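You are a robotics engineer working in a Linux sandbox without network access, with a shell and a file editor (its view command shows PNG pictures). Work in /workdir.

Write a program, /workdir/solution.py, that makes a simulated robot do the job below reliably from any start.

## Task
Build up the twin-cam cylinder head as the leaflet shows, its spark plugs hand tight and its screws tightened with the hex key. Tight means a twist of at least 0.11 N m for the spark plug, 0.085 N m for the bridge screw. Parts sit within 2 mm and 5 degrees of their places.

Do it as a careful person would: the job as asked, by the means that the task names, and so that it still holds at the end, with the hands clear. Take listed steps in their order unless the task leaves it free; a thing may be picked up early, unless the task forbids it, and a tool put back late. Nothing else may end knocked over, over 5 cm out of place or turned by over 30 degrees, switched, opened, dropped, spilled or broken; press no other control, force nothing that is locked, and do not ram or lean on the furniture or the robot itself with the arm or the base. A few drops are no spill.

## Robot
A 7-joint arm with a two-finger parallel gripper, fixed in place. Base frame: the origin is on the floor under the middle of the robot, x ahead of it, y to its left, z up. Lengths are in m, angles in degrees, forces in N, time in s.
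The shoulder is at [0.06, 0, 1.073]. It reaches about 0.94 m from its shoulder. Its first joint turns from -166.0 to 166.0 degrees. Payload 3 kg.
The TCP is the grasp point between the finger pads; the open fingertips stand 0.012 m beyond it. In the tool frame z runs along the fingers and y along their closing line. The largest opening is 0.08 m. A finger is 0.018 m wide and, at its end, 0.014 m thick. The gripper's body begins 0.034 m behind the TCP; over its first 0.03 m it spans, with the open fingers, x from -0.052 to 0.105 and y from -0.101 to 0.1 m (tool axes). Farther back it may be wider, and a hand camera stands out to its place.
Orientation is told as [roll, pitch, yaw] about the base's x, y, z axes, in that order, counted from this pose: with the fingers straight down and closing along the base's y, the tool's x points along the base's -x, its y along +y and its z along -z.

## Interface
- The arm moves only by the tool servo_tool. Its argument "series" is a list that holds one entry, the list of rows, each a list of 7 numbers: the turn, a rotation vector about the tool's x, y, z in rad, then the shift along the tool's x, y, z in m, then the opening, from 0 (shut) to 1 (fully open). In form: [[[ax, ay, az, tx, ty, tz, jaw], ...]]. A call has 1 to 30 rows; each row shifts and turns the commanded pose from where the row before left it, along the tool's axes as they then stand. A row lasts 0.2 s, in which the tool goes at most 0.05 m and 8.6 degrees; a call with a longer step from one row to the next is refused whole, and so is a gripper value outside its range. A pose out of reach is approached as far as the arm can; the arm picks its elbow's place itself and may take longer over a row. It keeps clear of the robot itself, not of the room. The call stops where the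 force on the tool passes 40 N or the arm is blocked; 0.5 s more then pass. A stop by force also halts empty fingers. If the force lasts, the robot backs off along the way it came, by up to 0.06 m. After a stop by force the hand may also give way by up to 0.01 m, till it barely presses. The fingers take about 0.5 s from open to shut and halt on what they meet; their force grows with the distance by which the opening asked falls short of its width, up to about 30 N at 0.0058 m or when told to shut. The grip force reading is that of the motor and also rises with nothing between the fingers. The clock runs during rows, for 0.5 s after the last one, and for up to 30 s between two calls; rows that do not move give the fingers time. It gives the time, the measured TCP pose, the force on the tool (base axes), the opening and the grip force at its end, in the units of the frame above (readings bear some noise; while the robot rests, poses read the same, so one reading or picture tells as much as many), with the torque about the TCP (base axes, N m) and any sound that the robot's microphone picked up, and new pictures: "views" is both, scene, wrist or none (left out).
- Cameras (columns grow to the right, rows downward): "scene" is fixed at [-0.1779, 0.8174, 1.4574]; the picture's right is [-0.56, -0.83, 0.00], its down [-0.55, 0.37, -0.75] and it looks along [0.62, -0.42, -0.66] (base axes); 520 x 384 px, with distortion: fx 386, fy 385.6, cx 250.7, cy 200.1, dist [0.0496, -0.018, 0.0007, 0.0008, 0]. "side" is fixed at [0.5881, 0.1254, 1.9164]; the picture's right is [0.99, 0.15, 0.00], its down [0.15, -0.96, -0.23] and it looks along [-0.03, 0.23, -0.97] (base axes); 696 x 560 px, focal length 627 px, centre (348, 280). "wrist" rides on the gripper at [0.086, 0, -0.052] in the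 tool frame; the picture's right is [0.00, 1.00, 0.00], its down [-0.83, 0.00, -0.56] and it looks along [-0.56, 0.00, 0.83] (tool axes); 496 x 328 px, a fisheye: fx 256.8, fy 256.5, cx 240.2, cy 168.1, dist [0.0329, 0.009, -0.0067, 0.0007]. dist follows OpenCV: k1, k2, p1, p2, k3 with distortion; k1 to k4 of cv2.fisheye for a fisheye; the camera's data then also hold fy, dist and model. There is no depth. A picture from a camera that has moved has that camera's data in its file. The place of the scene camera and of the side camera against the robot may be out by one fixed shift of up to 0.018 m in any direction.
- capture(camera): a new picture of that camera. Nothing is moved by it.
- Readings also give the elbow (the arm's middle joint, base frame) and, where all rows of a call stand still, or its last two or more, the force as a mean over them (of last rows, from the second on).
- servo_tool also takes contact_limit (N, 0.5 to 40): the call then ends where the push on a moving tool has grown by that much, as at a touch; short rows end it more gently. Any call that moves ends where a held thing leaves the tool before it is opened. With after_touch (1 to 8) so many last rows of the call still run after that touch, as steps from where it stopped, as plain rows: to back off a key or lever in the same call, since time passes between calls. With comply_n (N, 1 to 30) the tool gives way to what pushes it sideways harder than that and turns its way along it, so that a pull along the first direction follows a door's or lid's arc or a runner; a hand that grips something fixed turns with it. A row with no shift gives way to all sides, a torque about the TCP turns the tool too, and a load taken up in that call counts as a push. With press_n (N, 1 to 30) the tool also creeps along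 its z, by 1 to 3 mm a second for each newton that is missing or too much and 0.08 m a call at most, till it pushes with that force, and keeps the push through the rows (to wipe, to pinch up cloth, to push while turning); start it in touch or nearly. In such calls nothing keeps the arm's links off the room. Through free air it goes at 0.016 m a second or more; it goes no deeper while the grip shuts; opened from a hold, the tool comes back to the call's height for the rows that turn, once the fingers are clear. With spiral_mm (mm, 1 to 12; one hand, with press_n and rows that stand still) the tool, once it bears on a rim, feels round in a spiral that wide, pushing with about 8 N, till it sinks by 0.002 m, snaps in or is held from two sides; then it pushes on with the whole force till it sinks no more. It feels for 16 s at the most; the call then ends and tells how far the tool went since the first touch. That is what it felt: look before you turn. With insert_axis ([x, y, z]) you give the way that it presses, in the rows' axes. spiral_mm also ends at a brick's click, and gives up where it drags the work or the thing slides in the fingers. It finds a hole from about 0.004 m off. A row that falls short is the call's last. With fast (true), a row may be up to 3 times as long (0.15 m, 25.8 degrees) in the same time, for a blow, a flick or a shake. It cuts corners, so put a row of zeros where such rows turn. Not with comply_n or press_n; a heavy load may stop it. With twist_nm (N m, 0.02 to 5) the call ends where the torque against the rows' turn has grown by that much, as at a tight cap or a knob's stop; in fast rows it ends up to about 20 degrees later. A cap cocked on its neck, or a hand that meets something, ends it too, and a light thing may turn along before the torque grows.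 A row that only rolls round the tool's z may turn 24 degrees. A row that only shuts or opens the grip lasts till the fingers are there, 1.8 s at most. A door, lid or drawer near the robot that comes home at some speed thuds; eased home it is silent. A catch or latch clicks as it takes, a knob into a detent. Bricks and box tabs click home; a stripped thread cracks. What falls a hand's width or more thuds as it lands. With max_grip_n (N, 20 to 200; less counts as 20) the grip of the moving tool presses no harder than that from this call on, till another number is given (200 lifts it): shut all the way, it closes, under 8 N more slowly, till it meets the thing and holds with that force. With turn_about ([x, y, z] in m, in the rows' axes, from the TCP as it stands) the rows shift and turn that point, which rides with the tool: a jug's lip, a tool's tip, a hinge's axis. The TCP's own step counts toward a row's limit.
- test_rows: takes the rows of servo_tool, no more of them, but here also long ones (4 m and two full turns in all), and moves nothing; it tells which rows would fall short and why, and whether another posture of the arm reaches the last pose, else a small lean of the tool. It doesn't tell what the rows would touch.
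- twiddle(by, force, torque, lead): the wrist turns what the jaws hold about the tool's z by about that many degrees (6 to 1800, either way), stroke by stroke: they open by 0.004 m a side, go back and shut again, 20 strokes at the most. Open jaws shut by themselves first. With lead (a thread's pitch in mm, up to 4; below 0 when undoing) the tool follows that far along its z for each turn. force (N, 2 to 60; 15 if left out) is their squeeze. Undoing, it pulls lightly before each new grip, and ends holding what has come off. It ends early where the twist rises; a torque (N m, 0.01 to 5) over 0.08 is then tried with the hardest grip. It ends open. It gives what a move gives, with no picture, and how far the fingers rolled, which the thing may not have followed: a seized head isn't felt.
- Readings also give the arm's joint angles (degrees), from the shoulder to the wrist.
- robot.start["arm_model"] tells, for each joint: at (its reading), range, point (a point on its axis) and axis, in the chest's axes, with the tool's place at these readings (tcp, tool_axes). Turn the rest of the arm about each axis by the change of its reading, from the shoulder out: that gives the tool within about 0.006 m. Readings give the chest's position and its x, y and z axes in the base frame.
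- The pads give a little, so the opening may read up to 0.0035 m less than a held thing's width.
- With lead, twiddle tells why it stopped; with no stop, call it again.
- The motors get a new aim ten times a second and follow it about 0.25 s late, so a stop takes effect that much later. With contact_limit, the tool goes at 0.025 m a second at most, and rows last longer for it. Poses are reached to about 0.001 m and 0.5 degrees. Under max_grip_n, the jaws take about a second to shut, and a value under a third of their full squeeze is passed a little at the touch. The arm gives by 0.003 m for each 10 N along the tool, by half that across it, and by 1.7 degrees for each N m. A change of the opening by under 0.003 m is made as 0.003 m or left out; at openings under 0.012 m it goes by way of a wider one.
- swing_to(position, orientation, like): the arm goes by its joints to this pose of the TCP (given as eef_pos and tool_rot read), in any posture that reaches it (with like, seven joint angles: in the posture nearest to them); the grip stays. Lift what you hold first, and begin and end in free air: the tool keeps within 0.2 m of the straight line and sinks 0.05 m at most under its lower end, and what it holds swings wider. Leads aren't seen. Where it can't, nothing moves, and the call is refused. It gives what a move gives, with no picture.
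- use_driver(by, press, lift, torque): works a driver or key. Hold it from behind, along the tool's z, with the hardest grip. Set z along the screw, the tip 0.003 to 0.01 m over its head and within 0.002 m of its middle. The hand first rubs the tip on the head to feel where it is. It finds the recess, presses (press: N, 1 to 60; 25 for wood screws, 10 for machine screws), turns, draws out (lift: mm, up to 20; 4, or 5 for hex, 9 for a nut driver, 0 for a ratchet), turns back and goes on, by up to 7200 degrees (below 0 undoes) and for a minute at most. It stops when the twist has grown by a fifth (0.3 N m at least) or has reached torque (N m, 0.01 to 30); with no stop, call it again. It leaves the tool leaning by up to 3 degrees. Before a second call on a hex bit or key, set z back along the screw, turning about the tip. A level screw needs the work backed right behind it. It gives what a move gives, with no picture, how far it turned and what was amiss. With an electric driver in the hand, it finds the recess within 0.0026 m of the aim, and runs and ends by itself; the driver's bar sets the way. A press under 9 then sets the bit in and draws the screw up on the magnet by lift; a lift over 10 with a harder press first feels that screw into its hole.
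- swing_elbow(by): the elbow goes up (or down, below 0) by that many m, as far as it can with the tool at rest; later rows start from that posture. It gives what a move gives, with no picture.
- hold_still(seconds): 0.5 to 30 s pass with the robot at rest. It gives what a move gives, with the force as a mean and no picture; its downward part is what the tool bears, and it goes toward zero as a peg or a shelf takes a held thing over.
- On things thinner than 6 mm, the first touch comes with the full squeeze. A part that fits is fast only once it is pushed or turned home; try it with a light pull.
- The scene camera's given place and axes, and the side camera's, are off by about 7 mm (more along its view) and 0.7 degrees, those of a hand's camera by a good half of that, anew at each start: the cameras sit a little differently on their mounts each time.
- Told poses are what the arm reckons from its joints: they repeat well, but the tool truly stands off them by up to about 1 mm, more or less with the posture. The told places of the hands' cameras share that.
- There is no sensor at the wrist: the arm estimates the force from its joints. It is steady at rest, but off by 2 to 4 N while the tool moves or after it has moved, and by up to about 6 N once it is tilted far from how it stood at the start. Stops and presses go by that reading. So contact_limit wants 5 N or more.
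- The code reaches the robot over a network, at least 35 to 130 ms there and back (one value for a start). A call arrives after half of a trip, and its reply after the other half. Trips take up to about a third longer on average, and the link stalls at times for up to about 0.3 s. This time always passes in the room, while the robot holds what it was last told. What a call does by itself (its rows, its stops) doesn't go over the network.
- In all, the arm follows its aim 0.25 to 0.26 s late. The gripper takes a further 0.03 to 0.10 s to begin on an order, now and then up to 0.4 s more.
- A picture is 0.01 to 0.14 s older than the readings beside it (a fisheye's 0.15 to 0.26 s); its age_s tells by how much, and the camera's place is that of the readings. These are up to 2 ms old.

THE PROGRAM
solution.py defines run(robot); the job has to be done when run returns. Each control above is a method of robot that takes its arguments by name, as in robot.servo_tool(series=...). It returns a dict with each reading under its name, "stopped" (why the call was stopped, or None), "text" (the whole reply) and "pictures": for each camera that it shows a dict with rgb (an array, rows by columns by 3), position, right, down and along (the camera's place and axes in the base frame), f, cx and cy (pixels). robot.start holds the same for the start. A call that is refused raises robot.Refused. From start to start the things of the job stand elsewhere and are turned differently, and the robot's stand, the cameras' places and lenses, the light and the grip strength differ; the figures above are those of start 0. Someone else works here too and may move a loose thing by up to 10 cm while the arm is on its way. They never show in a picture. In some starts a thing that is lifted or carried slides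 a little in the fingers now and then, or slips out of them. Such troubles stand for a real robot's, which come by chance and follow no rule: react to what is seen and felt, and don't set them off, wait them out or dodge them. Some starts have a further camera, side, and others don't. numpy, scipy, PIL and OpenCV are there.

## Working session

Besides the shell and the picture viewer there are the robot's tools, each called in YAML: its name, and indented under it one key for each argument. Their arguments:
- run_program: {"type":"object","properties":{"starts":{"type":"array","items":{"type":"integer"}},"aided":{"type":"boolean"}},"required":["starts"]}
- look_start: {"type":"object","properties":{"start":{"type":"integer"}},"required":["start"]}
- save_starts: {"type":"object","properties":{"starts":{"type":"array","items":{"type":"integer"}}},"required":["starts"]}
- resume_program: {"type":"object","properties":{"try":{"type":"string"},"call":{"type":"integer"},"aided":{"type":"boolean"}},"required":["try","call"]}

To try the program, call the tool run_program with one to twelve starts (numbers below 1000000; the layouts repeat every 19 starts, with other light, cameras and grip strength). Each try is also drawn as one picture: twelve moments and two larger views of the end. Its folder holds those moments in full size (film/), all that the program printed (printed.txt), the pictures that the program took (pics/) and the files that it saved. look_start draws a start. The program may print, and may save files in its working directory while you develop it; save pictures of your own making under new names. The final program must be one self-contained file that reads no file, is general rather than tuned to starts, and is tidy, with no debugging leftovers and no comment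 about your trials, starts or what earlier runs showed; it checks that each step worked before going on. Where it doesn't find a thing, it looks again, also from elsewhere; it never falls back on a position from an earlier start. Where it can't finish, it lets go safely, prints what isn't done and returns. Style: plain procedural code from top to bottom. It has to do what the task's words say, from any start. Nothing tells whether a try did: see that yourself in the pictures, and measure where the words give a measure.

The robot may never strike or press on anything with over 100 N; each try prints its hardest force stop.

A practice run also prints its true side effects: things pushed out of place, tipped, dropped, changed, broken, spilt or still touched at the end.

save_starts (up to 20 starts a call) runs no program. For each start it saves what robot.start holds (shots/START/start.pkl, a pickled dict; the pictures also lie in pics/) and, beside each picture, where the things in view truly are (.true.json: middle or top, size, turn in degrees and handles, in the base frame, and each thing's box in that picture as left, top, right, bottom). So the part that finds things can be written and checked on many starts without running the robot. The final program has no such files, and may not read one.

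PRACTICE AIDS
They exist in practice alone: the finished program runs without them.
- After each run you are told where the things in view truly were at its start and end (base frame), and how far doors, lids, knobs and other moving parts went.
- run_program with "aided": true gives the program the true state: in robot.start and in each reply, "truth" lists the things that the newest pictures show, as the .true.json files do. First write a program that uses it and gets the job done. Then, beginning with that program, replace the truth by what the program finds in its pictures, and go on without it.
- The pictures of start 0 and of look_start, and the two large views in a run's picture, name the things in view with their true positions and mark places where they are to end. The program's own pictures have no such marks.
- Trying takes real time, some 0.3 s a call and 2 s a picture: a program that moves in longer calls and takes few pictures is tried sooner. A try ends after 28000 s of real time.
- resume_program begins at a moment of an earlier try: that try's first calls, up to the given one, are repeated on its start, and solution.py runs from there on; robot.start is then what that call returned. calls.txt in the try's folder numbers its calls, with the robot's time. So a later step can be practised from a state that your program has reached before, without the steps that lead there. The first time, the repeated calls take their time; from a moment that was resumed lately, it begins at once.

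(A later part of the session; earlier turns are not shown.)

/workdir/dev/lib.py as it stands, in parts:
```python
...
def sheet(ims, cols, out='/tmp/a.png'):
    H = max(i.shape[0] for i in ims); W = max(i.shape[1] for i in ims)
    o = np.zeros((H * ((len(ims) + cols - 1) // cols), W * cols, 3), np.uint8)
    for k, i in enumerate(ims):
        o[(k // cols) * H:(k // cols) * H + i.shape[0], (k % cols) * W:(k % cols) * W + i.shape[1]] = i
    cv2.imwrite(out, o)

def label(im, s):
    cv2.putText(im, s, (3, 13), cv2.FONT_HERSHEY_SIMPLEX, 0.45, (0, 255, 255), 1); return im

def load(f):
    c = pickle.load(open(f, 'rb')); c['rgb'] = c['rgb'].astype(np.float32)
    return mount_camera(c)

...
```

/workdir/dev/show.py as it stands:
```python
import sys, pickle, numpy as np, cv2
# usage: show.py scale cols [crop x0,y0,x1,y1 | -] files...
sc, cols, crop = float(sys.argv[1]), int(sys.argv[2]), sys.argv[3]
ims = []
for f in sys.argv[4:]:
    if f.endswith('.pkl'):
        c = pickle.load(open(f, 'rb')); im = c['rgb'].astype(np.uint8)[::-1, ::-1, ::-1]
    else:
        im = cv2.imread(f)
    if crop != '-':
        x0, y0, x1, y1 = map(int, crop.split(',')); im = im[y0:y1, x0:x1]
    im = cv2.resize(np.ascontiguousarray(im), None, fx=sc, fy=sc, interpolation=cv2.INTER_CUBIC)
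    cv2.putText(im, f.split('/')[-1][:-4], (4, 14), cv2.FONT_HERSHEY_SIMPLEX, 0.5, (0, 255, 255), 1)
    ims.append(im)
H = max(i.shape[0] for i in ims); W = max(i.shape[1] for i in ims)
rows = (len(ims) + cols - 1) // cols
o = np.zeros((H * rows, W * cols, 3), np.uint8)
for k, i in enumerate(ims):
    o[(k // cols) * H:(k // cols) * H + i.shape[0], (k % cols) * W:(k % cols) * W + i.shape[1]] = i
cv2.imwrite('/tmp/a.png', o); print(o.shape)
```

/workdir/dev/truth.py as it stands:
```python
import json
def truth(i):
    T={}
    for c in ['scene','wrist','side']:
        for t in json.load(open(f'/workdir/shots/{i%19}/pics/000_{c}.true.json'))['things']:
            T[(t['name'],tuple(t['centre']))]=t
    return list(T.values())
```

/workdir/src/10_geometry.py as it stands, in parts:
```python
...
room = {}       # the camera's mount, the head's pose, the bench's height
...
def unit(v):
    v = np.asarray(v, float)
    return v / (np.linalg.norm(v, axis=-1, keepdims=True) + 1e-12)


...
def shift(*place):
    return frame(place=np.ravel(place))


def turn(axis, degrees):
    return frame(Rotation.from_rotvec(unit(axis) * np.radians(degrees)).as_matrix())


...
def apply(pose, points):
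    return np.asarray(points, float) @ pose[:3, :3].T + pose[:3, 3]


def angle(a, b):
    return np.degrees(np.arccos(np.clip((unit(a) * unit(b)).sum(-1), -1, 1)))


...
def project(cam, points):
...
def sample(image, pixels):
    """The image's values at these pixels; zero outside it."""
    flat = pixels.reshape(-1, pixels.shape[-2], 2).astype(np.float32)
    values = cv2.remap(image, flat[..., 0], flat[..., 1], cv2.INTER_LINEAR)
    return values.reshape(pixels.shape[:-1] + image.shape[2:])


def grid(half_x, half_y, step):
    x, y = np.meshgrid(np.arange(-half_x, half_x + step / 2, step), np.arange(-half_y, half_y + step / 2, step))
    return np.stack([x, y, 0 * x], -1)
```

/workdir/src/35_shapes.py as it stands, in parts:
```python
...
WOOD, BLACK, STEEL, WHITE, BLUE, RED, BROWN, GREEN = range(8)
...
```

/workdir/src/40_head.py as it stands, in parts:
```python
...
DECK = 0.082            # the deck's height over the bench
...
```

```bash
cd /workdir && cat dev/e13.py dev/e7.py dev/e8.py dev/e9.py dev/e10.py dev/e11.py; cat dev/ortho.py; ls runs; tail -5 runs/019_start33/printed.txt runs/019_start43/printed.txt; tail -4 runs/019_start33/calls.txt runs/019_start43/calls.txt
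```

```text
def run(robot):
    start_up(robot)
    print(find_head(), mm(room['head'][:3, 3]), round(heading(room['head'][:3, 0]), 2), mm(room['mount'][:3, 3]))
    save('room', dict(room))
    survey()
    print(arm['joints'])
def run(robot):
    restore(robot, LOAD('runs/009_start0/cp_top.pkl')); _calls[0] = 65
    H = room['head']
    for tq in (0.15, 0.2, 0.3, 0.6):
        r = call('twiddle', by=180, force=15, torque=tq, lead=1.25); say('tw', r); print(tail(r))
        look('tw')
    set_jaws(0.04)
    move(shift(0, 0, 0.08) @ arm['pose'])
    # tappet
    for c, bx, pitch, rad in (((0.489, 0.376), 0.0595, 20, 0.015), ((0.404, 0.539), 0.0245, 20, 0.015)):
        tap = shift(c[0], c[1], 0.764)
        g = tap @ turn(Z, 45) @ shift(0, 0, 0.0144 - 0.013) @ turn(Y, -pitch) @ DOWN
        set_jaws(0.045)
        travel(shift(0, 0, 0.05) @ g); move(shift(0, 0, 0.01) @ g); settle(g)
        r = set_jaws(0); say('tappet', r); look('tap')
        hold = inverse(arm['pose']) @ tap
        move(shift(0, 0, 0.05) @ g)
        tgt = H @ shift(bx, CAM_Y, 0.024)
        a = min((angle((tgt @ turn(Z, a) @ inverse(hold))[:3, 2] * [1, 1, 0], H[:3, 0] * (-1 if bx > 0.04 else 1)), a) for a in range(0, 360, 3))[1]
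        seat = tgt @ turn(Z, a) @ inverse(hold)
        print(solve_joints([seat]))
        travel(shift(0, 0, 0.06) @ seat); move(shift(0, 0, 0.012) @ seat); settle(shift(0, 0, 0.003) @ seat); look('tapover')
        r = send(rows_along([shift(0, 0, -0.009) @ seat], 0.002), contact_limit=6); say('touch', r); print(mm((arm['pose'] - seat)[:3, 3]))
        set_jaws(0.038); look('tapfree')
        move(shift(0, 0, 0.06) @ arm['pose'])
    look('taps')
    checkpoint('taps')
    # inlet cam
    cam = shift(0.407, 0.655, 0.776) @ turn(Z, -40) @ shift(0.0125, 0, 0)
    g = cam @ shift(-0.005, 0, 0.003) @ turn(Z, 180) @ DOWN
    print(solve_joints([g]))
    set_jaws(0.035)
    travel(shift(0, 0, 0.05) @ g); move(shift(0, 0, 0.01) @ g); settle(g); look('cam0'); say('before', call('hold_still', seconds=1))
    r = set_jaws(0); say('cam', r); look('cam1')
    hold = inverse(arm['pose']) @ cam
    move(shift(0, 0, 0.05) @ g); look('cam2'); r = call('hold_still', seconds=1); print(tail(r))
    seat = H @ shift(0, CAM_Y, WALL) @ inverse(hold)
    print(solve_joints([seat]))
    travel(shift(0, 0, 0.06) @ seat); move(shift(0, 0, 0.03) @ seat); settle(shift(0, 0, 0.02) @ seat); look('camover')
    r = send(rows_along([shift(0, 0, -0.003) @ seat], 0.002), contact_limit=8); say('touch', r); print(mm((arm['pose'] - seat)[:3, 3]))
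    look('camin')
    set_jaws(0.03); look('camfree')
    move(shift(0, 0, 0.08) @ arm['pose']); look('camup')
    checkpoint('cam')
def run(robot):
    restore(robot, LOAD('runs/010_start0/cp_taps.pkl'))
    H = room['head']
    # press on the cocked one
    p = H @ shift(0.0245, CAM_Y, 0.05) @ turn(Z, 90) @ DOWN
    move(shift(0, 0, 0.04) @ p); set_jaws(0); move(p)
    r = send(rows_along([shift(0, 0, -0.03) @ p], 0.002), contact_limit=10); say('press', r)
    move(shift(0, 0, 0.04) @ p)
    pitch = 20
    for c, bx, by, off, how in (((0.351, 0.584), -0.0245, 1, (0.0008, 0), 'limit'), ((0.26, 0.649), -0.0595, 1, (0, 0.0012), 'limit'),
                                ((0.361, 0.445), 0.0245, -1, (0.0012, 0), 'press'), ((0.471, 0.293), 0.0595, -1, (0.0015, 0.001), 'spiral'),
                                ((0.419, 0.474), -0.0245, -1, (0.0, 0.001), 'limit')):
        tap = shift(c[0], c[1], 0.764)
        g = tap @ turn(Z, 45) @ shift(0, 0, 0.0144 - 0.012) @ turn(Y, pitch) @ DOWN
        set_jaws(0.045)
        travel(shift(0, 0, 0.05) @ g); move(shift(0, 0, 0.01) @ g); settle(g)
        r = set_jaws(0); say('tappet ' + how, r)
        hold = inverse(arm['pose']) @ tap
        move(shift(0, 0, 0.05) @ g)
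        tgt = H @ shift(bx + off[0], by * CAM_Y + off[1], 0.024)
        lean = H[:3, 0] * (-1 if abs(bx) > 0.04 else 1) * np.sign(bx)
        a = min((angle((tgt @ turn(Z, a) @ inverse(hold))[:3, 2] * [1, 1, 0], lean), a) for a in range(0, 360, 3))[1]
        seat = tgt @ turn(Z, a) @ inverse(hold)
        travel(shift(0, 0, 0.06) @ seat); move(shift(0, 0, 0.012) @ seat); settle(shift(0, 0, 0.002) @ seat); look('tapover')
        axis = [float(v) for v in arm['pose'][:3, :3].T @ -Z]
        if how == 'limit':
            r = send(rows_along([shift(0, 0, -0.008) @ seat], 0.002), contact_limit=20)
        elif how == 'comply':
            r = send(rows_along([shift(0, 0, -0.008) @ seat], 0.001), contact_limit=20, comply_n=2)
        elif how == 'press':
            r = send(still(10), press_n=12, insert_axis=axis)
        else:
            r = send(still(10), press_n=10, insert_axis=axis, spiral_mm=3)
        say(' in', r); print('  ', mm((inverse(H) @ arm['pose'] - inverse(H) @ seat)[:3, 3]), apart(arm['pose'], seat)[1], tail(r))
        look('tapin')
        set_jaws(0.038); look('tapfree')
        move(shift(0, 0, 0.06) @ arm['pose'])
    look('taps')
    checkpoint('taps')
def insert(seat, depth, spiral=3):
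    r = send(rows_along([shift(0, 0, -depth) @ seat], 0.002), contact_limit=6); say(' touch', r)
    got = (seat - arm['pose'])[2, 3]; print('  depth', mm(got))
    if got < depth - 0.004:
        axis = [float(v) for v in arm['pose'][:3, :3].T @ -Z]
        r = send(still(10), press_n=10, insert_axis=axis, spiral_mm=spiral); say(' spiral', r); print('  depth', mm((seat - arm['pose'])[2, 3]), tail(r))

def run(robot):
    restore(robot, LOAD('runs/012_start0/cp_taps.pkl'))
    H = room['head']
    br = shift(0.791, 0.272, 0.749) @ turn(Z, 164)
    g = br @ shift(0, 0, 0.0065) @ turn(Z, 180) @ DOWN
    set_jaws(0.035)
    travel(shift(0, 0, 0.05) @ g); move(shift(0, 0, 0.01) @ g); settle(g); look('br0')
    r = set_jaws(0); say('bridge', r)
    hold = inverse(arm['pose']) @ br
    move(shift(0, 0, 0.05) @ g); look('br1'); print(tail(call('hold_still', seconds=1)))
    seat = H @ shift(WALL_X, 0, WALL + 0.009) @ turn(Z, -90) @ inverse(hold)
    print(solve_joints([seat]))
    travel(shift(0, 0, 0.06) @ seat); move(shift(0, 0, 0.02) @ seat); settle(shift(0, 0, 0.011) @ seat); look('brover')
    insert(shift(0, 0, 0.008) @ seat, 0.009)
    set_jaws(0.03); move(shift(0, 0, 0.08) @ arm['pose']); look('brup')
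    checkpoint('bridge')
    d = unit([0.530 - 0.5057, 0.260 - 0.2503, 0])
    headc = np.array([0.5057, 0.2503, 0.7447])
    down = unit(d - 0.1 * Z)
    screw = tool_pose(headc, -down, Z)
    zt = unit(d - Z); xt = unit(d + Z)
    g = tool_pose([*headc[:2], 0.7408], zt, xt) @ shift(0.009, 0, -0.012)
    set_jaws(0.022)
    travel(shift(0, 0, 0.04) @ g); look('s0'); move(shift(0, 0, 0.01) @ g); settle(g); look('s1'); say('screw0')
    r = set_jaws(0); say('screw', r); look('s2')
    hold = inverse(arm['pose']) @ screw
    move(shift(0, 0, 0.05) @ g); look('s3')
    tgt = H @ shift(WALL_X, -SCREW_Y, WALL + 0.018 + 0.028)
    a = min((angle((tgt @ turn(Z, a) @ inverse(hold))[:3, 0] * [1, 1, 0], -H[:3, 1]), a) for a in range(0, 360, 3))[1]
    seat = tgt @ turn(Z, a) @ inverse(hold)
    print(solve_joints([seat]))
    travel(shift(0, 0, 0.05) @ seat); move(shift(0, 0, 0.012) @ seat); settle(shift(0, 0, 0.003) @ seat); look('sover')
    insert(seat, 0.012)
    look('sin'); set_jaws(0.022); look('sfree')
    move(shift(0, 0, 0.06) @ arm['pose'])
    top = H @ shift(WALL_X, -SCREW_Y, WALL + 0.018 + 0.04) @ turn(Z, 90) @ DOWN
    move(top); look('stop')
    checkpoint('screw')
    set_jaws(0.08)
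    key = np.array([0.921, 0.207, 0.85])
    travel(viewpoint(key - 0.04 * Z, 0.2, 0, 25)); look('key')
    move(viewpoint(key - 0.03 * Z, 0.16, 60, 30)); look('key')
    move(viewpoint(key - 0.03 * Z, 0.16, -60, 30)); look('key')
    travel(viewpoint(np.array([0.70, 0.17, 0.752]), 0.13, 0, -20)); look('block')
    checkpoint('looked')
def insert(seat, depth, spiral=3):
    r = send(rows_along([shift(0, 0, -depth) @ seat], 0.002), contact_limit=6); say(' touch', r)
    got = (seat - arm['pose'])[2, 3]; print('  depth', mm(got))
    if got < 0.003:
        axis = [float(v) for v in arm['pose'][:3, :3].T @ -Z]
        r = send(still(10), press_n=8, insert_axis=axis, spiral_mm=spiral); say(' spiral', r); print('  depth', mm((seat - arm['pose'])[2, 3]), tail(r))

def run(robot):
    restore(robot, LOAD('runs/013_start0/cp_looked.pkl'))
    H = room['head']; key = LOAD('/tmp/key.pkl'); block = LOAD('/tmp/block.pkl')
    key = shift(key[:3, 3]) @ turn(Z, 125.44)
    g = key @ turn(Z, -90) @ turn(Y, -40) @ DOWN @ shift(0, 0, -0.003)
    print(solve_joints([g]))
    travel(shift(0, 0, 0.05) @ g); move(shift(0, 0, 0.01) @ g); settle(g); look('k0'); print(apart(arm['pose'], g))
    r = set_jaws(0); say('key', r); print(tail(r)); look('k1')
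    hold = inverse(arm['pose']) @ key
    r = send(rows_along([shift(0, 0, 0.06) @ g], 0.01), contact_limit=15); say('up', r); print(tail(call('hold_still', seconds=1)))
    look('k2')
    move(shift(0, 0, 0.1) @ g)
    seat = block @ shift(0, 0, 0.105) @ turn(Z, 150) @ inverse(hold)
    print(solve_joints([seat]))
    travel(shift(0, 0, 0.02) @ seat); look('k3')
    save('hold', hold)
    checkpoint('key')
def insert(seat, depth, spiral=3):
    r = send(rows_along([shift(0, 0, -depth) @ seat], 0.002), contact_limit=6); say(' touch', r)
    got = (seat - arm['pose'])[2, 3]; print('  depth', mm(got))
    if got < 0.003:
        axis = [float(v) for v in arm['pose'][:3, :3].T @ -Z]
        r = send(still(10), press_n=8, insert_axis=axis, spiral_mm=spiral); say(' spiral', r); print('  depth', mm((seat - arm['pose'])[2, 3]), tail(r))

def run(robot):
    restore(robot, LOAD('runs/014_start0/cp_key.pkl'))
    H = room['head']; block = LOAD('/tmp/block.pkl'); hold = LOAD('runs/014_start0/hold.pkl')
    seat = block @ shift(0, 0, 0.102) @ turn(Z, 150) @ inverse(hold)
    settle(shift(0, 0, 0.003) @ seat); look('k4')
    insert(seat, 0.025)
    key = arm['pose'] @ hold
    checkpoint('stood')
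    set_jaws(0.08)
    move(shift(0, 0, 0.04) @ arm['pose']); cams = [look('k6')]
    g = key @ turn(Z, 0) @ DOWN
    move(shift(0, 0, 0.05) @ g); cams.append(look('k7'))
    shape = SHAPES['key'][:2] + [post(-80, -24.5, 2.6, BLACK)]
    piv = shift(block[:3, 3] - 0.005 * Z)
    best = (0, None)
    for a in range(0, 360, 45):
        p0 = piv @ turn(turn(Z, a)[:3, 0], 6.5) @ inverse(piv) @ key
        p, sh = fit_pose(cams, lambda e: outline_of(shape, e), p0, (.0005, .0005, .001, 5, 5, 15), (12, 8, 5, 3, 2), piv)
        print(a, round(sh, 2), mm((p - key)[:3, 3]), round(angle(p[:3, 2], Z), 1))
        if sh > best[0]: best = sh, p
    p = best[1]
    g = p @ shift(0, 0, 0.001) @ DOWN
    set_jaws(0.04); move(g @ shift(0, 0, -0.025)); print(touch(g)); look('k8')
    r = set_jaws(0); say('key', r); look('k9')
    hold = inverse(arm['pose']) @ p
    send(rows_along([g @ shift(0, 0, -0.03)], 0.01)); c = look('k10')
    p2, sh = fit_pose([c], lambda e: outline_of(SHAPES['key'], e), c['tool'] @ hold, (.002, .002, .001, 2, 2, 2), (8, 5, 3, 2))
    print('tip in tool', mm(apply(inverse(c['tool']) @ p2, (0, 0, -0.102))), mm(apply(hold, (0, 0, -0.102))), sh)
    top = H @ shift(WALL_X, -SCREW_Y, WALL + 0.018 + 0.011 + 0.005 + 0.103) @ turn(Z, 90) @ DOWN
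    move(shift(0, 0, 0.1) @ arm['pose'])
    travel(shift(0, 0, 0.02) @ top); settle(top); look('k11')
    checkpoint('over')
    for k in range(4):
        r = call('use_driver', by=3600, press=10, lift=5, torque=0.2); say('drv', r); print(tail(r), r['tool_rot']); look('k12')
        if r['stopped']: break
    checkpoint('driven')
from lib import *
s=int(sys.argv[1]); z=float(sys.argv[2])
room.update(pickle.load(open(f'room{s}.pkl','rb')))
cams=[mount_camera(load_old(f)) for f in sorted(glob.glob(f'../runs/005_start{s}/s_*.pkl'))]
H=room['head']
G=apply(H@shift(0,-0.02,z-H[2,3]),grid(0.65,0.27,0.001))[::-1]
best=np.zeros(G.shape[:2]); out=np.zeros(G.shape,np.float32)
for c in cams:
    px=project(c,G); d=G-c['pose'][:3,3]; w=sample(c['clear'],px)*(-unit(d)[...,2])**3/np.linalg.norm(d,axis=2)
    m=w>best; out[m]=sample(c['rgb'],px)[m]; best[m]=w[m]
cv2.imwrite('/tmp/a.png',out[:,:,::-1])
from truth import truth
for t in truth(s):
    if 'tappet' not in t['name']: print(t['name'],t['centre'],t['yaw'],t['tilt'],np.round(apply(inverse(H),t['centre']),3))
002_start1
003_start2
004_start2
005_start0
005_start2
005_start4
005_start8
006_start2
007_start0
008_start0
009_start0
010_start0
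011_start0
012_start0
013_start0
014_start0
015_start0
016_start0
017_start0
018_start19
018_start20
018_start21
018_start22
018_start23
018_start24
018_start25
018_start26
018_start27
018_start28
019_start29
019_start30
019_start31
019_start32
019_start33
019_start34
019_start35
019_start36
019_start37
019_start38
019_start41
019_start43
020_start46
020_start47tail: option used in invalid context -- 5
tail: option used in invalid context -- 4
```

View /workdir/start0/pics/000_side.png

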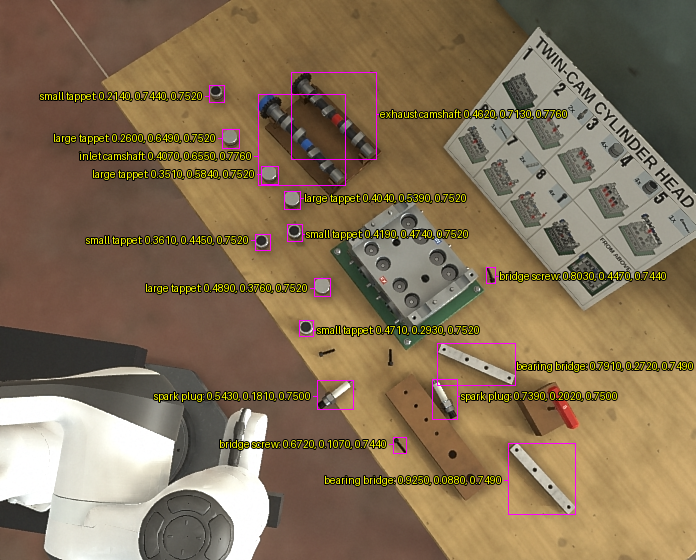

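```bash
cd /workdir && for s in 33 43; do tail -n 12 runs/019_start$s/printed.txt; tail -n 4 runs/019_start$s/calls.txt | cut -c1-400; ls runs/019_start$s; done; python3 -c "
import pickle,glob,numpy as np
np.set_printoptions(suppress=True,linewidth=170)
for s in (33,43):
  for f in sorted(glob.glob(f'runs/019_start{s}/c0*.pkl'))[7:]:
    c=pickle.load(open(f,'rb')); print(s,f[-8:],c['joints'],c['reading'][:3,3].round(3))
"; python3 -c "
import pickle
d=pickle.load(open('/workdir/shots/0/start.pkl','rb')); print(d['arm_model'])"
```

```text
  File "solution.py", line 704, in run
    survey()
    ~~~~~~^^
  File "solution.py", line 657, in survey
    travel(overhead(spot, 0.27), 0.17)
    ~~~~~~^^^^^^^^^^^^^^^^^^^^^^^^^^^^
  File "solution.py", line 614, in travel
    move(*route(arm['pose'], goal, room['bench'] + height), goal)
    ~~~~^^^^^^^^^^^^^^^^^^^^^^^^^^^^^^^^^^^^^^^^^^^^^^^^^^^^^^^^^
  File "solution.py", line 250, in move
    raise Trouble('the arm did not get there: %s' % reply['stopped'])
<run_path>.Trouble: the arm did not get there: None
24 54.0 s servo_tool
25 56.3 s servo_tool
26 57.3 s servo_tool
27 60.8 s servo_tool
c001.pkl
c002.pkl
c003.pkl
c004.pkl
c005.pkl
c006.pkl
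c007.pkl
c008.pkl
c009.pkl
c010.pkl
c011.pkl
c012.pkl
calls.txt
film
film.png
pics
printed.txt
room.pkl
solution.py
  File "solution.py", line 704, in run
    survey()
    ~~~~~~^^
  File "solution.py", line 657, in survey
    travel(overhead(spot, 0.27), 0.17)
    ~~~~~~^^^^^^^^^^^^^^^^^^^^^^^^^^^^
  File "solution.py", line 614, in travel
    move(*route(arm['pose'], goal, room['bench'] + height), goal)
    ~~~~^^^^^^^^^^^^^^^^^^^^^^^^^^^^^^^^^^^^^^^^^^^^^^^^^^^^^^^^^
  File "solution.py", line 250, in move
    raise Trouble('the arm did not get there: %s' % reply['stopped'])
<run_path>.Trouble: the arm did not get there: None
30 61.3 s servo_tool
31 63.5 s servo_tool
32 64.5 s servo_tool
33 66.6 s servo_tool
c001.pkl
c002.pkl
c003.pkl
c004.pkl
c005.pkl
c006.pkl
c007.pkl
c008.pkl
c009.pkl
c010.pkl
c011.pkl
c012.pkl
c013.pkl
c014.pkl
c015.pkl
calls.txt
film
film.png
pics
printed.txt
room.pkl
solution.py
33 c008.pkl [ 46.8  36.1 -20.5  86.4  10.5  84.8  -6.6] [0.585 0.312 0.936]
33 c009.pkl [  51.7   46.2   16.8   86.9  -31.3   16.3 -159.2] [0.376 0.741 0.918]
33 c010.pkl [  48.3   27.9    9.6  117.7  -35.     1.  -151.7] [0.382 0.603 0.918]
33 c011.pkl [  74.2   11.8  -28.2  146.1  -39.7  -13.7 -144.5] [0.376 0.437 0.918]
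33 c012.pkl [  76.5   -6.1  -31.3  171.6   13.4  -21.  -191. ] [0.368 0.273 0.919]
43 c008.pkl [ 56.2  58.   -7.5  45.9   5.5 101.3  -2. ] [0.483 0.554 0.936]
43 c009.pkl [  69.8   37.6   23.7  102.9  -48.4   11.7 -144.3] [0.001 0.738 0.922]
43 c010.pkl [  66.3   21.2   11.7  126.4  -58.6   -1.5 -130.8] [0.108 0.623 0.922]
43 c011.pkl [ 108.3   13.9  -47.6  143.1  -63.7  -16.  -120.5] [0.218 0.505 0.921]
43 c012.pkl [ 122.4   13.   -78.6  155.4  -53.1  -20.9 -130.6] [0.328 0.391 0.921]
43 c013.pkl [ 102.7   12.7  -78.3  155.2  -55.3  -20.9 -129.3] [0.439 0.282 0.92 ]
43 c014.pkl [  60.3   14.8  -53.8  143.2  -67.5  -17.6 -116.2] [0.554 0.172 0.922]
43 c015.pkl [  37.5   31.8  -46.2  112.6 -105.4  -25.1  -68.3] [0.666 0.069 0.921]
{'at': [2.61, -27.49, 0.92, 140.2, 0.45, 67.25, 3.28], 'range': [[-164.0, 164.0], [-99.0, 99.0], [-164.0, 164.0], [6.0, 174.0], [-164.0, 164.0], [-33.0, 179.0], [-209.0, 119.0]], 'point': [[0.06, 0.0, 0.0], [0.06, 0.0, 0.0], [-0.0857, -0.0066, 0.2803], [-0.0127, -0.002, 0.3184], [0.3728, 0.0205, 0.2462], [0.3728, 0.0205, 0.2462], [0.4607, 0.0255, 0.1392]], 'axis': [[0.0, 0.0, 1.0], [-0.0455, 0.999, 0.0], [-0.4611, -0.021, 0.8871], [-0.0597, 0.9982, -0.0074], [0.9209, 0.0522, -0.3862], [-0.0566, 0.9984, -0.0001], [0.0006, -0.0001, -1.0]], 'slides': [False, False, False, False, False, False, False], 'tcp': [0.4607, 0.0255, 0.0392], 'tool_axes': [[-1.0, 0.0006, -0.0006], [0.0006, 1.0, -0.0001], [0.0006, -0.0001, -1.0]]}
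```

```bash
cd /workdir/dev && cat > data.py <<'EOF'
from lib import *
from truth import truth
RUNS={0:'019_start38',1:'018_start20',2:'018_start21',3:'019_start41',4:'018_start23',5:'019_start43',6:'018_start25',7:'018_start26',8:'020_start46',9:'020_start47',10:'019_start29',11:'019_start30',12:'019_start31',13:'019_start32',14:'019_start33',15:'019_start34',16:'019_start35',17:'019_start36',18:'019_start37'}
def get(l, first=8):
    d='/workdir/runs/'+RUNS.get(l,l)
    room.clear(); room.update(pickle.load(open(d+'/room.pkl','rb')))
    return [load(f) for f in sorted(glob.glob(d+'/c0*.pkl'))[first:]]
def mosaic(cams,z,step=0.001):
    H=room['head']
    G=apply(H@shift(0,-0.02,z-H[2,3]),grid(0.62,0.29,step))[::-1]
    best=np.zeros(G.shape[:2]); out=np.zeros(G.shape,np.float32)
    for c in cams:
        px=project(c,G); d=G-c['pose'][:3,3]; w=sample(c['clear'],px)*(-unit(d)[...,2])**3/np.linalg.norm(d,axis=2)
        m=w>best; out[m]=sample(c['rgb'],px)[m]; best[m]=w[m]
    return np.clip(out[:,:,::-1],0,255).astype(np.uint8)
if __name__=='__main__':
    sheet([label(mosaic(get(int(l)),0.75,0.00125),l) for l in sys.argv[1:]],2)
EOF
python3 data.py 1 3 4 6
```

```text
(no output)
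```

View /tmp/a.png

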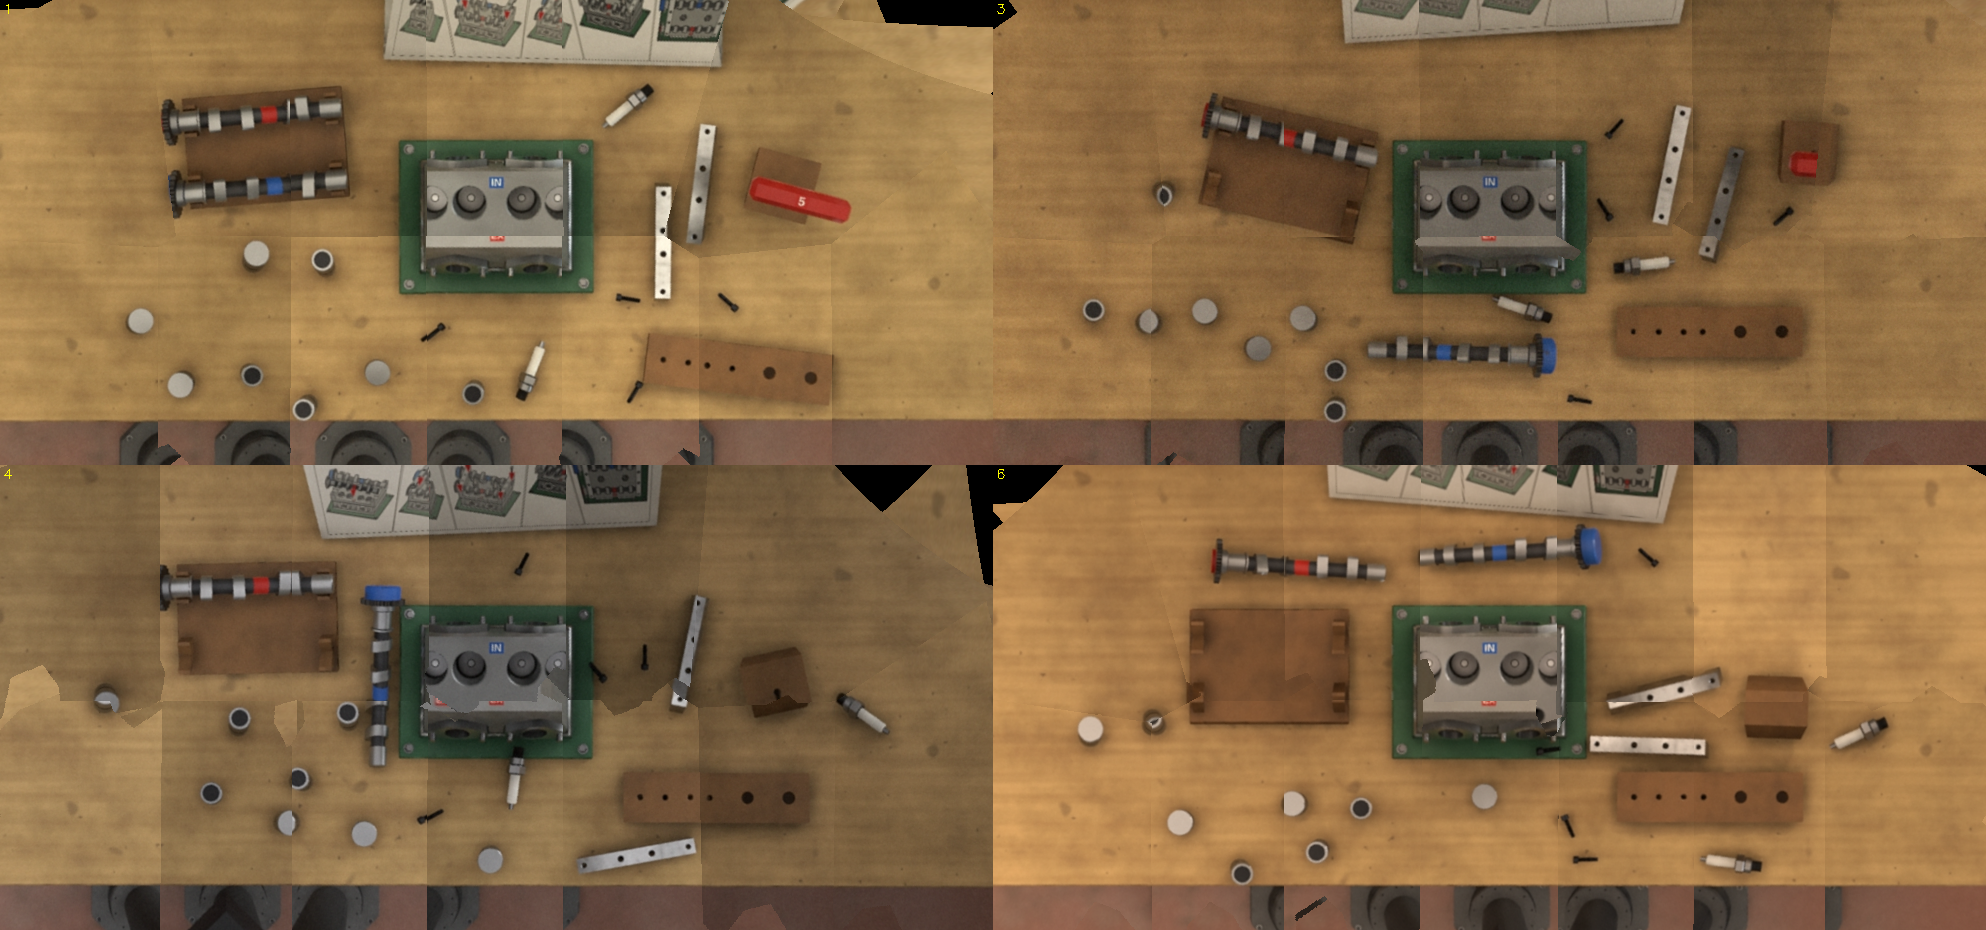

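```bash
cd /workdir/dev && cat > t7.py <<'EOF'
from data import *
# colour statistics relative to the wood, from truth places
def wood(cam):
    p = apply(room['head'], grid(0.6, 0.2, 0.01) + [0, -0.04, -DECK]).reshape(1,-1,3)
    px = project(cam, p); ok = sample(cam['clear'], px)[0] > .99
    return np.median(sample(cam['rgb'], px)[0][ok], 0)
def feat(c, w):
    l = np.log((c + 4) / (w + 4)); return np.array([l[0]-l[1], l[2]-l[1], l.mean()])
rows = {}
for l in range(19):
    cams = get(l); H = room['head']
    pts = [('green', apply(H, (0.108, 0.0, -0.073))), ('green', apply(H, (-0.108, 0.0, -0.073)))]
    for t in truth(l):
        c = np.array(t['centre']); a = turn(Z, t['yaw'])[:3, 0]
        if t['name'] == 'large tappet': pts.append(('steel', c + 0.012 * Z))
        if t['name'] == 'small tappet': pts.append(('disc', c + 0.012 * Z))
        if t['name'] == 'bearing bridge': pts.append(('bridge', c + 0.009 * Z))
        if t['name'] == 'bridge screw': pts.append(('screw', c))
        if t['name'] == 'spark plug': pts.append(('white', c - 0.012 * np.cross(Z, a) + 0.005 * Z))
        if t['name'] == 'inlet camshaft': pts.append(('blue', c + 0.0125 * a + 0.008 * Z))
        if t['name'] == 'exhaust camshaft': pts.append(('red', c + 0.007 * a + 0.008 * Z))
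    pts.append(('brown', apply(H, (0.27, -0.16, -0.062))))
    pts.append(('floor', apply(H, (0.27, -0.29, -0.082))))
    pts.append(('leaflet', apply(H, (0.1, 0.205, -0.07))))
    ws=[]
    for cam in cams:
        w = wood(cam); ws.append(w)
        for n, p in pts:
            if angle(p - cam['pose'][:3, 3], -Z) < 30:
                px = project(cam, p[None, None])
                if sample(cam['clear'], px)[0, 0] > .99:
                    rows.setdefault(n, []).append(feat(sample(cam['rgb'], px)[0, 0], w))
    w=np.median(ws,0); print(l, w.round(), np.log(w[[0,2]]/w[1]).round(2), [(t['name'][:3],t['tilt']) for t in truth(l) if 'cam' in t['name'] and t['centre'][2]<0.77])
for n, v in rows.items():
    print(n, len(v), *[np.percentile(v, q, 0).round(2) for q in (3, 50, 97)])
EOF
python3 t7.py
```

```text
0 [137. 105.  69.] [ 0.27 -0.42] []
1 [159. 126.  80.] [ 0.24 -0.45] []
2 [134. 100.  61.] [ 0.29 -0.5 ] []
3 [134. 102.  62.] [ 0.27 -0.49] [('inl', 24)]
4 [123. 101.  70.] [ 0.2  -0.37] [('inl', 81)]
5 [157. 123.  73.] [ 0.25 -0.52] []
6 [158. 120.  74.] [ 0.27 -0.49] [('inl', 81), ('exh', 10)]
7 [162. 139.  98.] [ 0.15 -0.35] []
8 [140. 110.  72.] [ 0.24 -0.42] [('inl', 149)]
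9 [175. 130.  80.] [ 0.3  -0.48] [('inl', 91)]
10 [132. 104.  67.] [ 0.24 -0.44] []
11 [128. 112.  83.] [ 0.14 -0.3 ] []
12 [128. 102.  65.] [ 0.23 -0.45] []
13 [161. 127.  82.] [ 0.23 -0.44] []
14 [130. 102.  67.] [ 0.24 -0.42] []
15 [145. 112.  74.] [ 0.26 -0.42] [('exh', 10)]
16 [138. 112.  74.] [ 0.21 -0.42] []
17 [171. 135.  88.] [ 0.23 -0.43] []
18 [121. 102.  67.] [ 0.17 -0.42] [('exh', 10)]
steel 126 [-0.22  0.33  0.07] [-0.19  0.38  0.34] [-0.14  0.4   0.46]
disc 106 [-0.23  0.35 -1.03] [-0.18  0.39 -0.85] [-0.13  0.44 -0.7 ]
white 63 [-0.2   0.29  0.12] [-0.16  0.32  0.53] [-0.11  0.36  0.63]
screw 62 [-0.21 -0.25 -2.28] [ 0.01  0.13 -1.78] [ 0.2   0.38 -1.04]
brown 36 [ 0.09 -0.06 -0.32] [ 0.13 -0.01 -0.22] [ 0.18  0.03 -0.1 ]
floor 18 [-0.23  0.22 -1.07] [-0.17  0.35 -0.54] [ 0.09  0.39 -0.34]
bridge 51 [-0.22  0.28 -0.14] [-0.19  0.35  0.44] [-0.12  0.38  0.62]
green 34 [-0.69 -0.03 -0.88] [-0.61  0.05 -0.73] [-0.42  0.14 -0.57]
leaflet 34 [-0.18 -0.12 -0.49] [ 0.01  0.06 -0.04] [0.11 0.32 0.4 ]
blue 12 [-0.7   0.85 -0.4 ] [-0.61  0.91 -0.17] [-0.54  0.93 -0.14]
red 26 [ 0.79  0.23 -0.51] [ 0.87  0.27 -0.36] [ 0.94  0.31 -0.2 ]
```

```bash
cd /workdir/dev && cat > t8.py <<'EOF'
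from data import *
def wood(cam):
    p = apply(room['head'], grid(0.6, 0.2, 0.01) + [0, -0.04, -DECK]).reshape(1,-1,3)
    px = project(cam, p); ok = sample(cam['clear'], px)[0] > .99
    return np.median(sample(cam['rgb'], px)[0][ok], 0)
def classify(cam):
    level = np.log((cv2.GaussianBlur(cam['rgb'],(0,0),0.6) + 4) / (wood(cam) + 4))
    u, v, l = level[...,0]-level[...,1], level[...,2]-level[...,1], level.mean(2)
    return np.select([u > 0.5, (v > 0.65)&(l>-1.2), (u < -0.38) & (v < 0.28)&(l>-1.5), (l < -1.15) | ((v - u > 0.28) & (l < -0.55)), v - u > 0.28, u > 0.075],
                     [RED, BLUE, GREEN, BLACK, STEEL, BROWN], WOOD)
pal = np.array([(80,170,210),(0,0,0),(220,220,220),(255,255,255),(255,80,0),(0,0,255),(30,60,130),(0,160,0)],np.uint8)
ims=[]
for l,k in ((4,4),(6,10),(11,5),(9,2)):
    cams=get(l); c=cams[k]
    ims += [c['rgb'].astype(np.uint8)[:,:,::-1], pal[classify(c)]]
sheet(ims,4)
EOF
python3 t8.py
```

```text
(no output)
```

View /tmp/a.png

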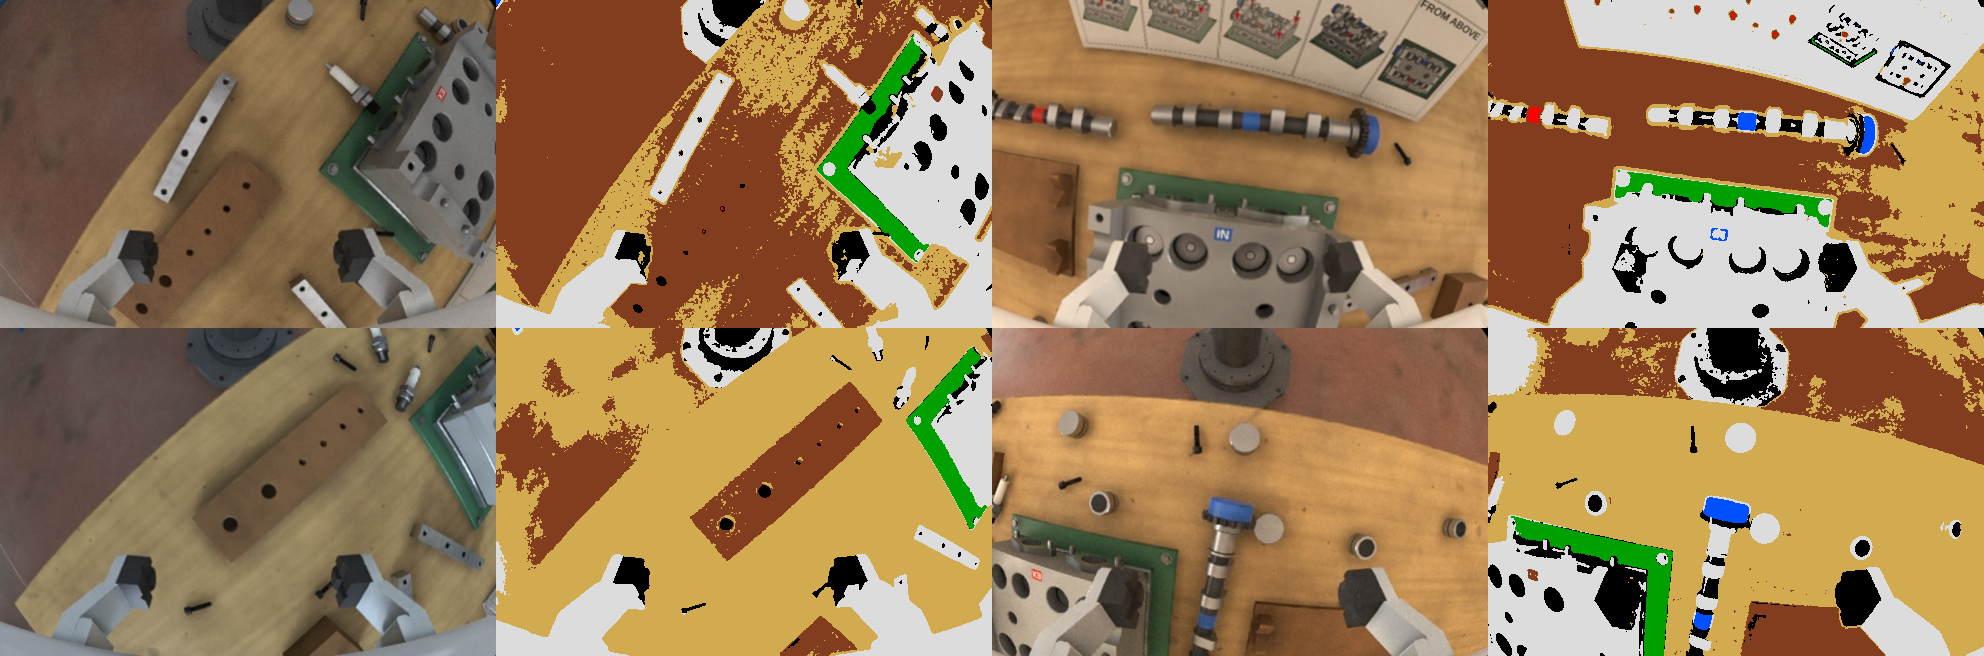

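```bash
cd /workdir && ls runs/008_start0/*.pkl runs/010_start0/*.pkl runs/013_start0/*.pkl | xargs -n1 basename | tr '\n' ' '; python3 dev/show.py 1.9 2 - runs/018_start23/c007.pkl runs/018_start23/c012.pkl runs/018_start23/c020.pkl runs/018_start25/c020.pkl
```

```text
c001.pkl c002.pkl c003.pkl c004.pkl c005.pkl c006.pkl c007.pkl c008.pkl c009pre.pkl c010at.pkl c011shut.pkl c012lifted.pkl c013over.pkl hold.pkl room.pkl seat.pkl c018tw.pkl c019tw.pkl c020tw.pkl c021tw.pkl c022tap.pkl c023tapover.pkl c024tapfree.pkl c025tap.pkl c026tapover.pkl c027tapfree.pkl c028taps.pkl c029cam0.pkl c030cam1.pkl c031cam2.pkl c032camover.pkl c033camin.pkl c034camfree.pkl c035camup.pkl cp_cam.pkl cp_taps.pkl c045br0.pkl c046br1.pkl c047brover.pkl c048brup.pkl c049s0.pkl c050s1.pkl c051s2.pkl c052s3.pkl c053sover.pkl c054sin.pkl c055sfree.pkl c056stop.pkl c057key.pkl c058key.pkl c059key.pkl c060block.pkl cp_bridge.pkl cp_looked.pkl cp_screw.pkl (1246, 1884, 3)
```

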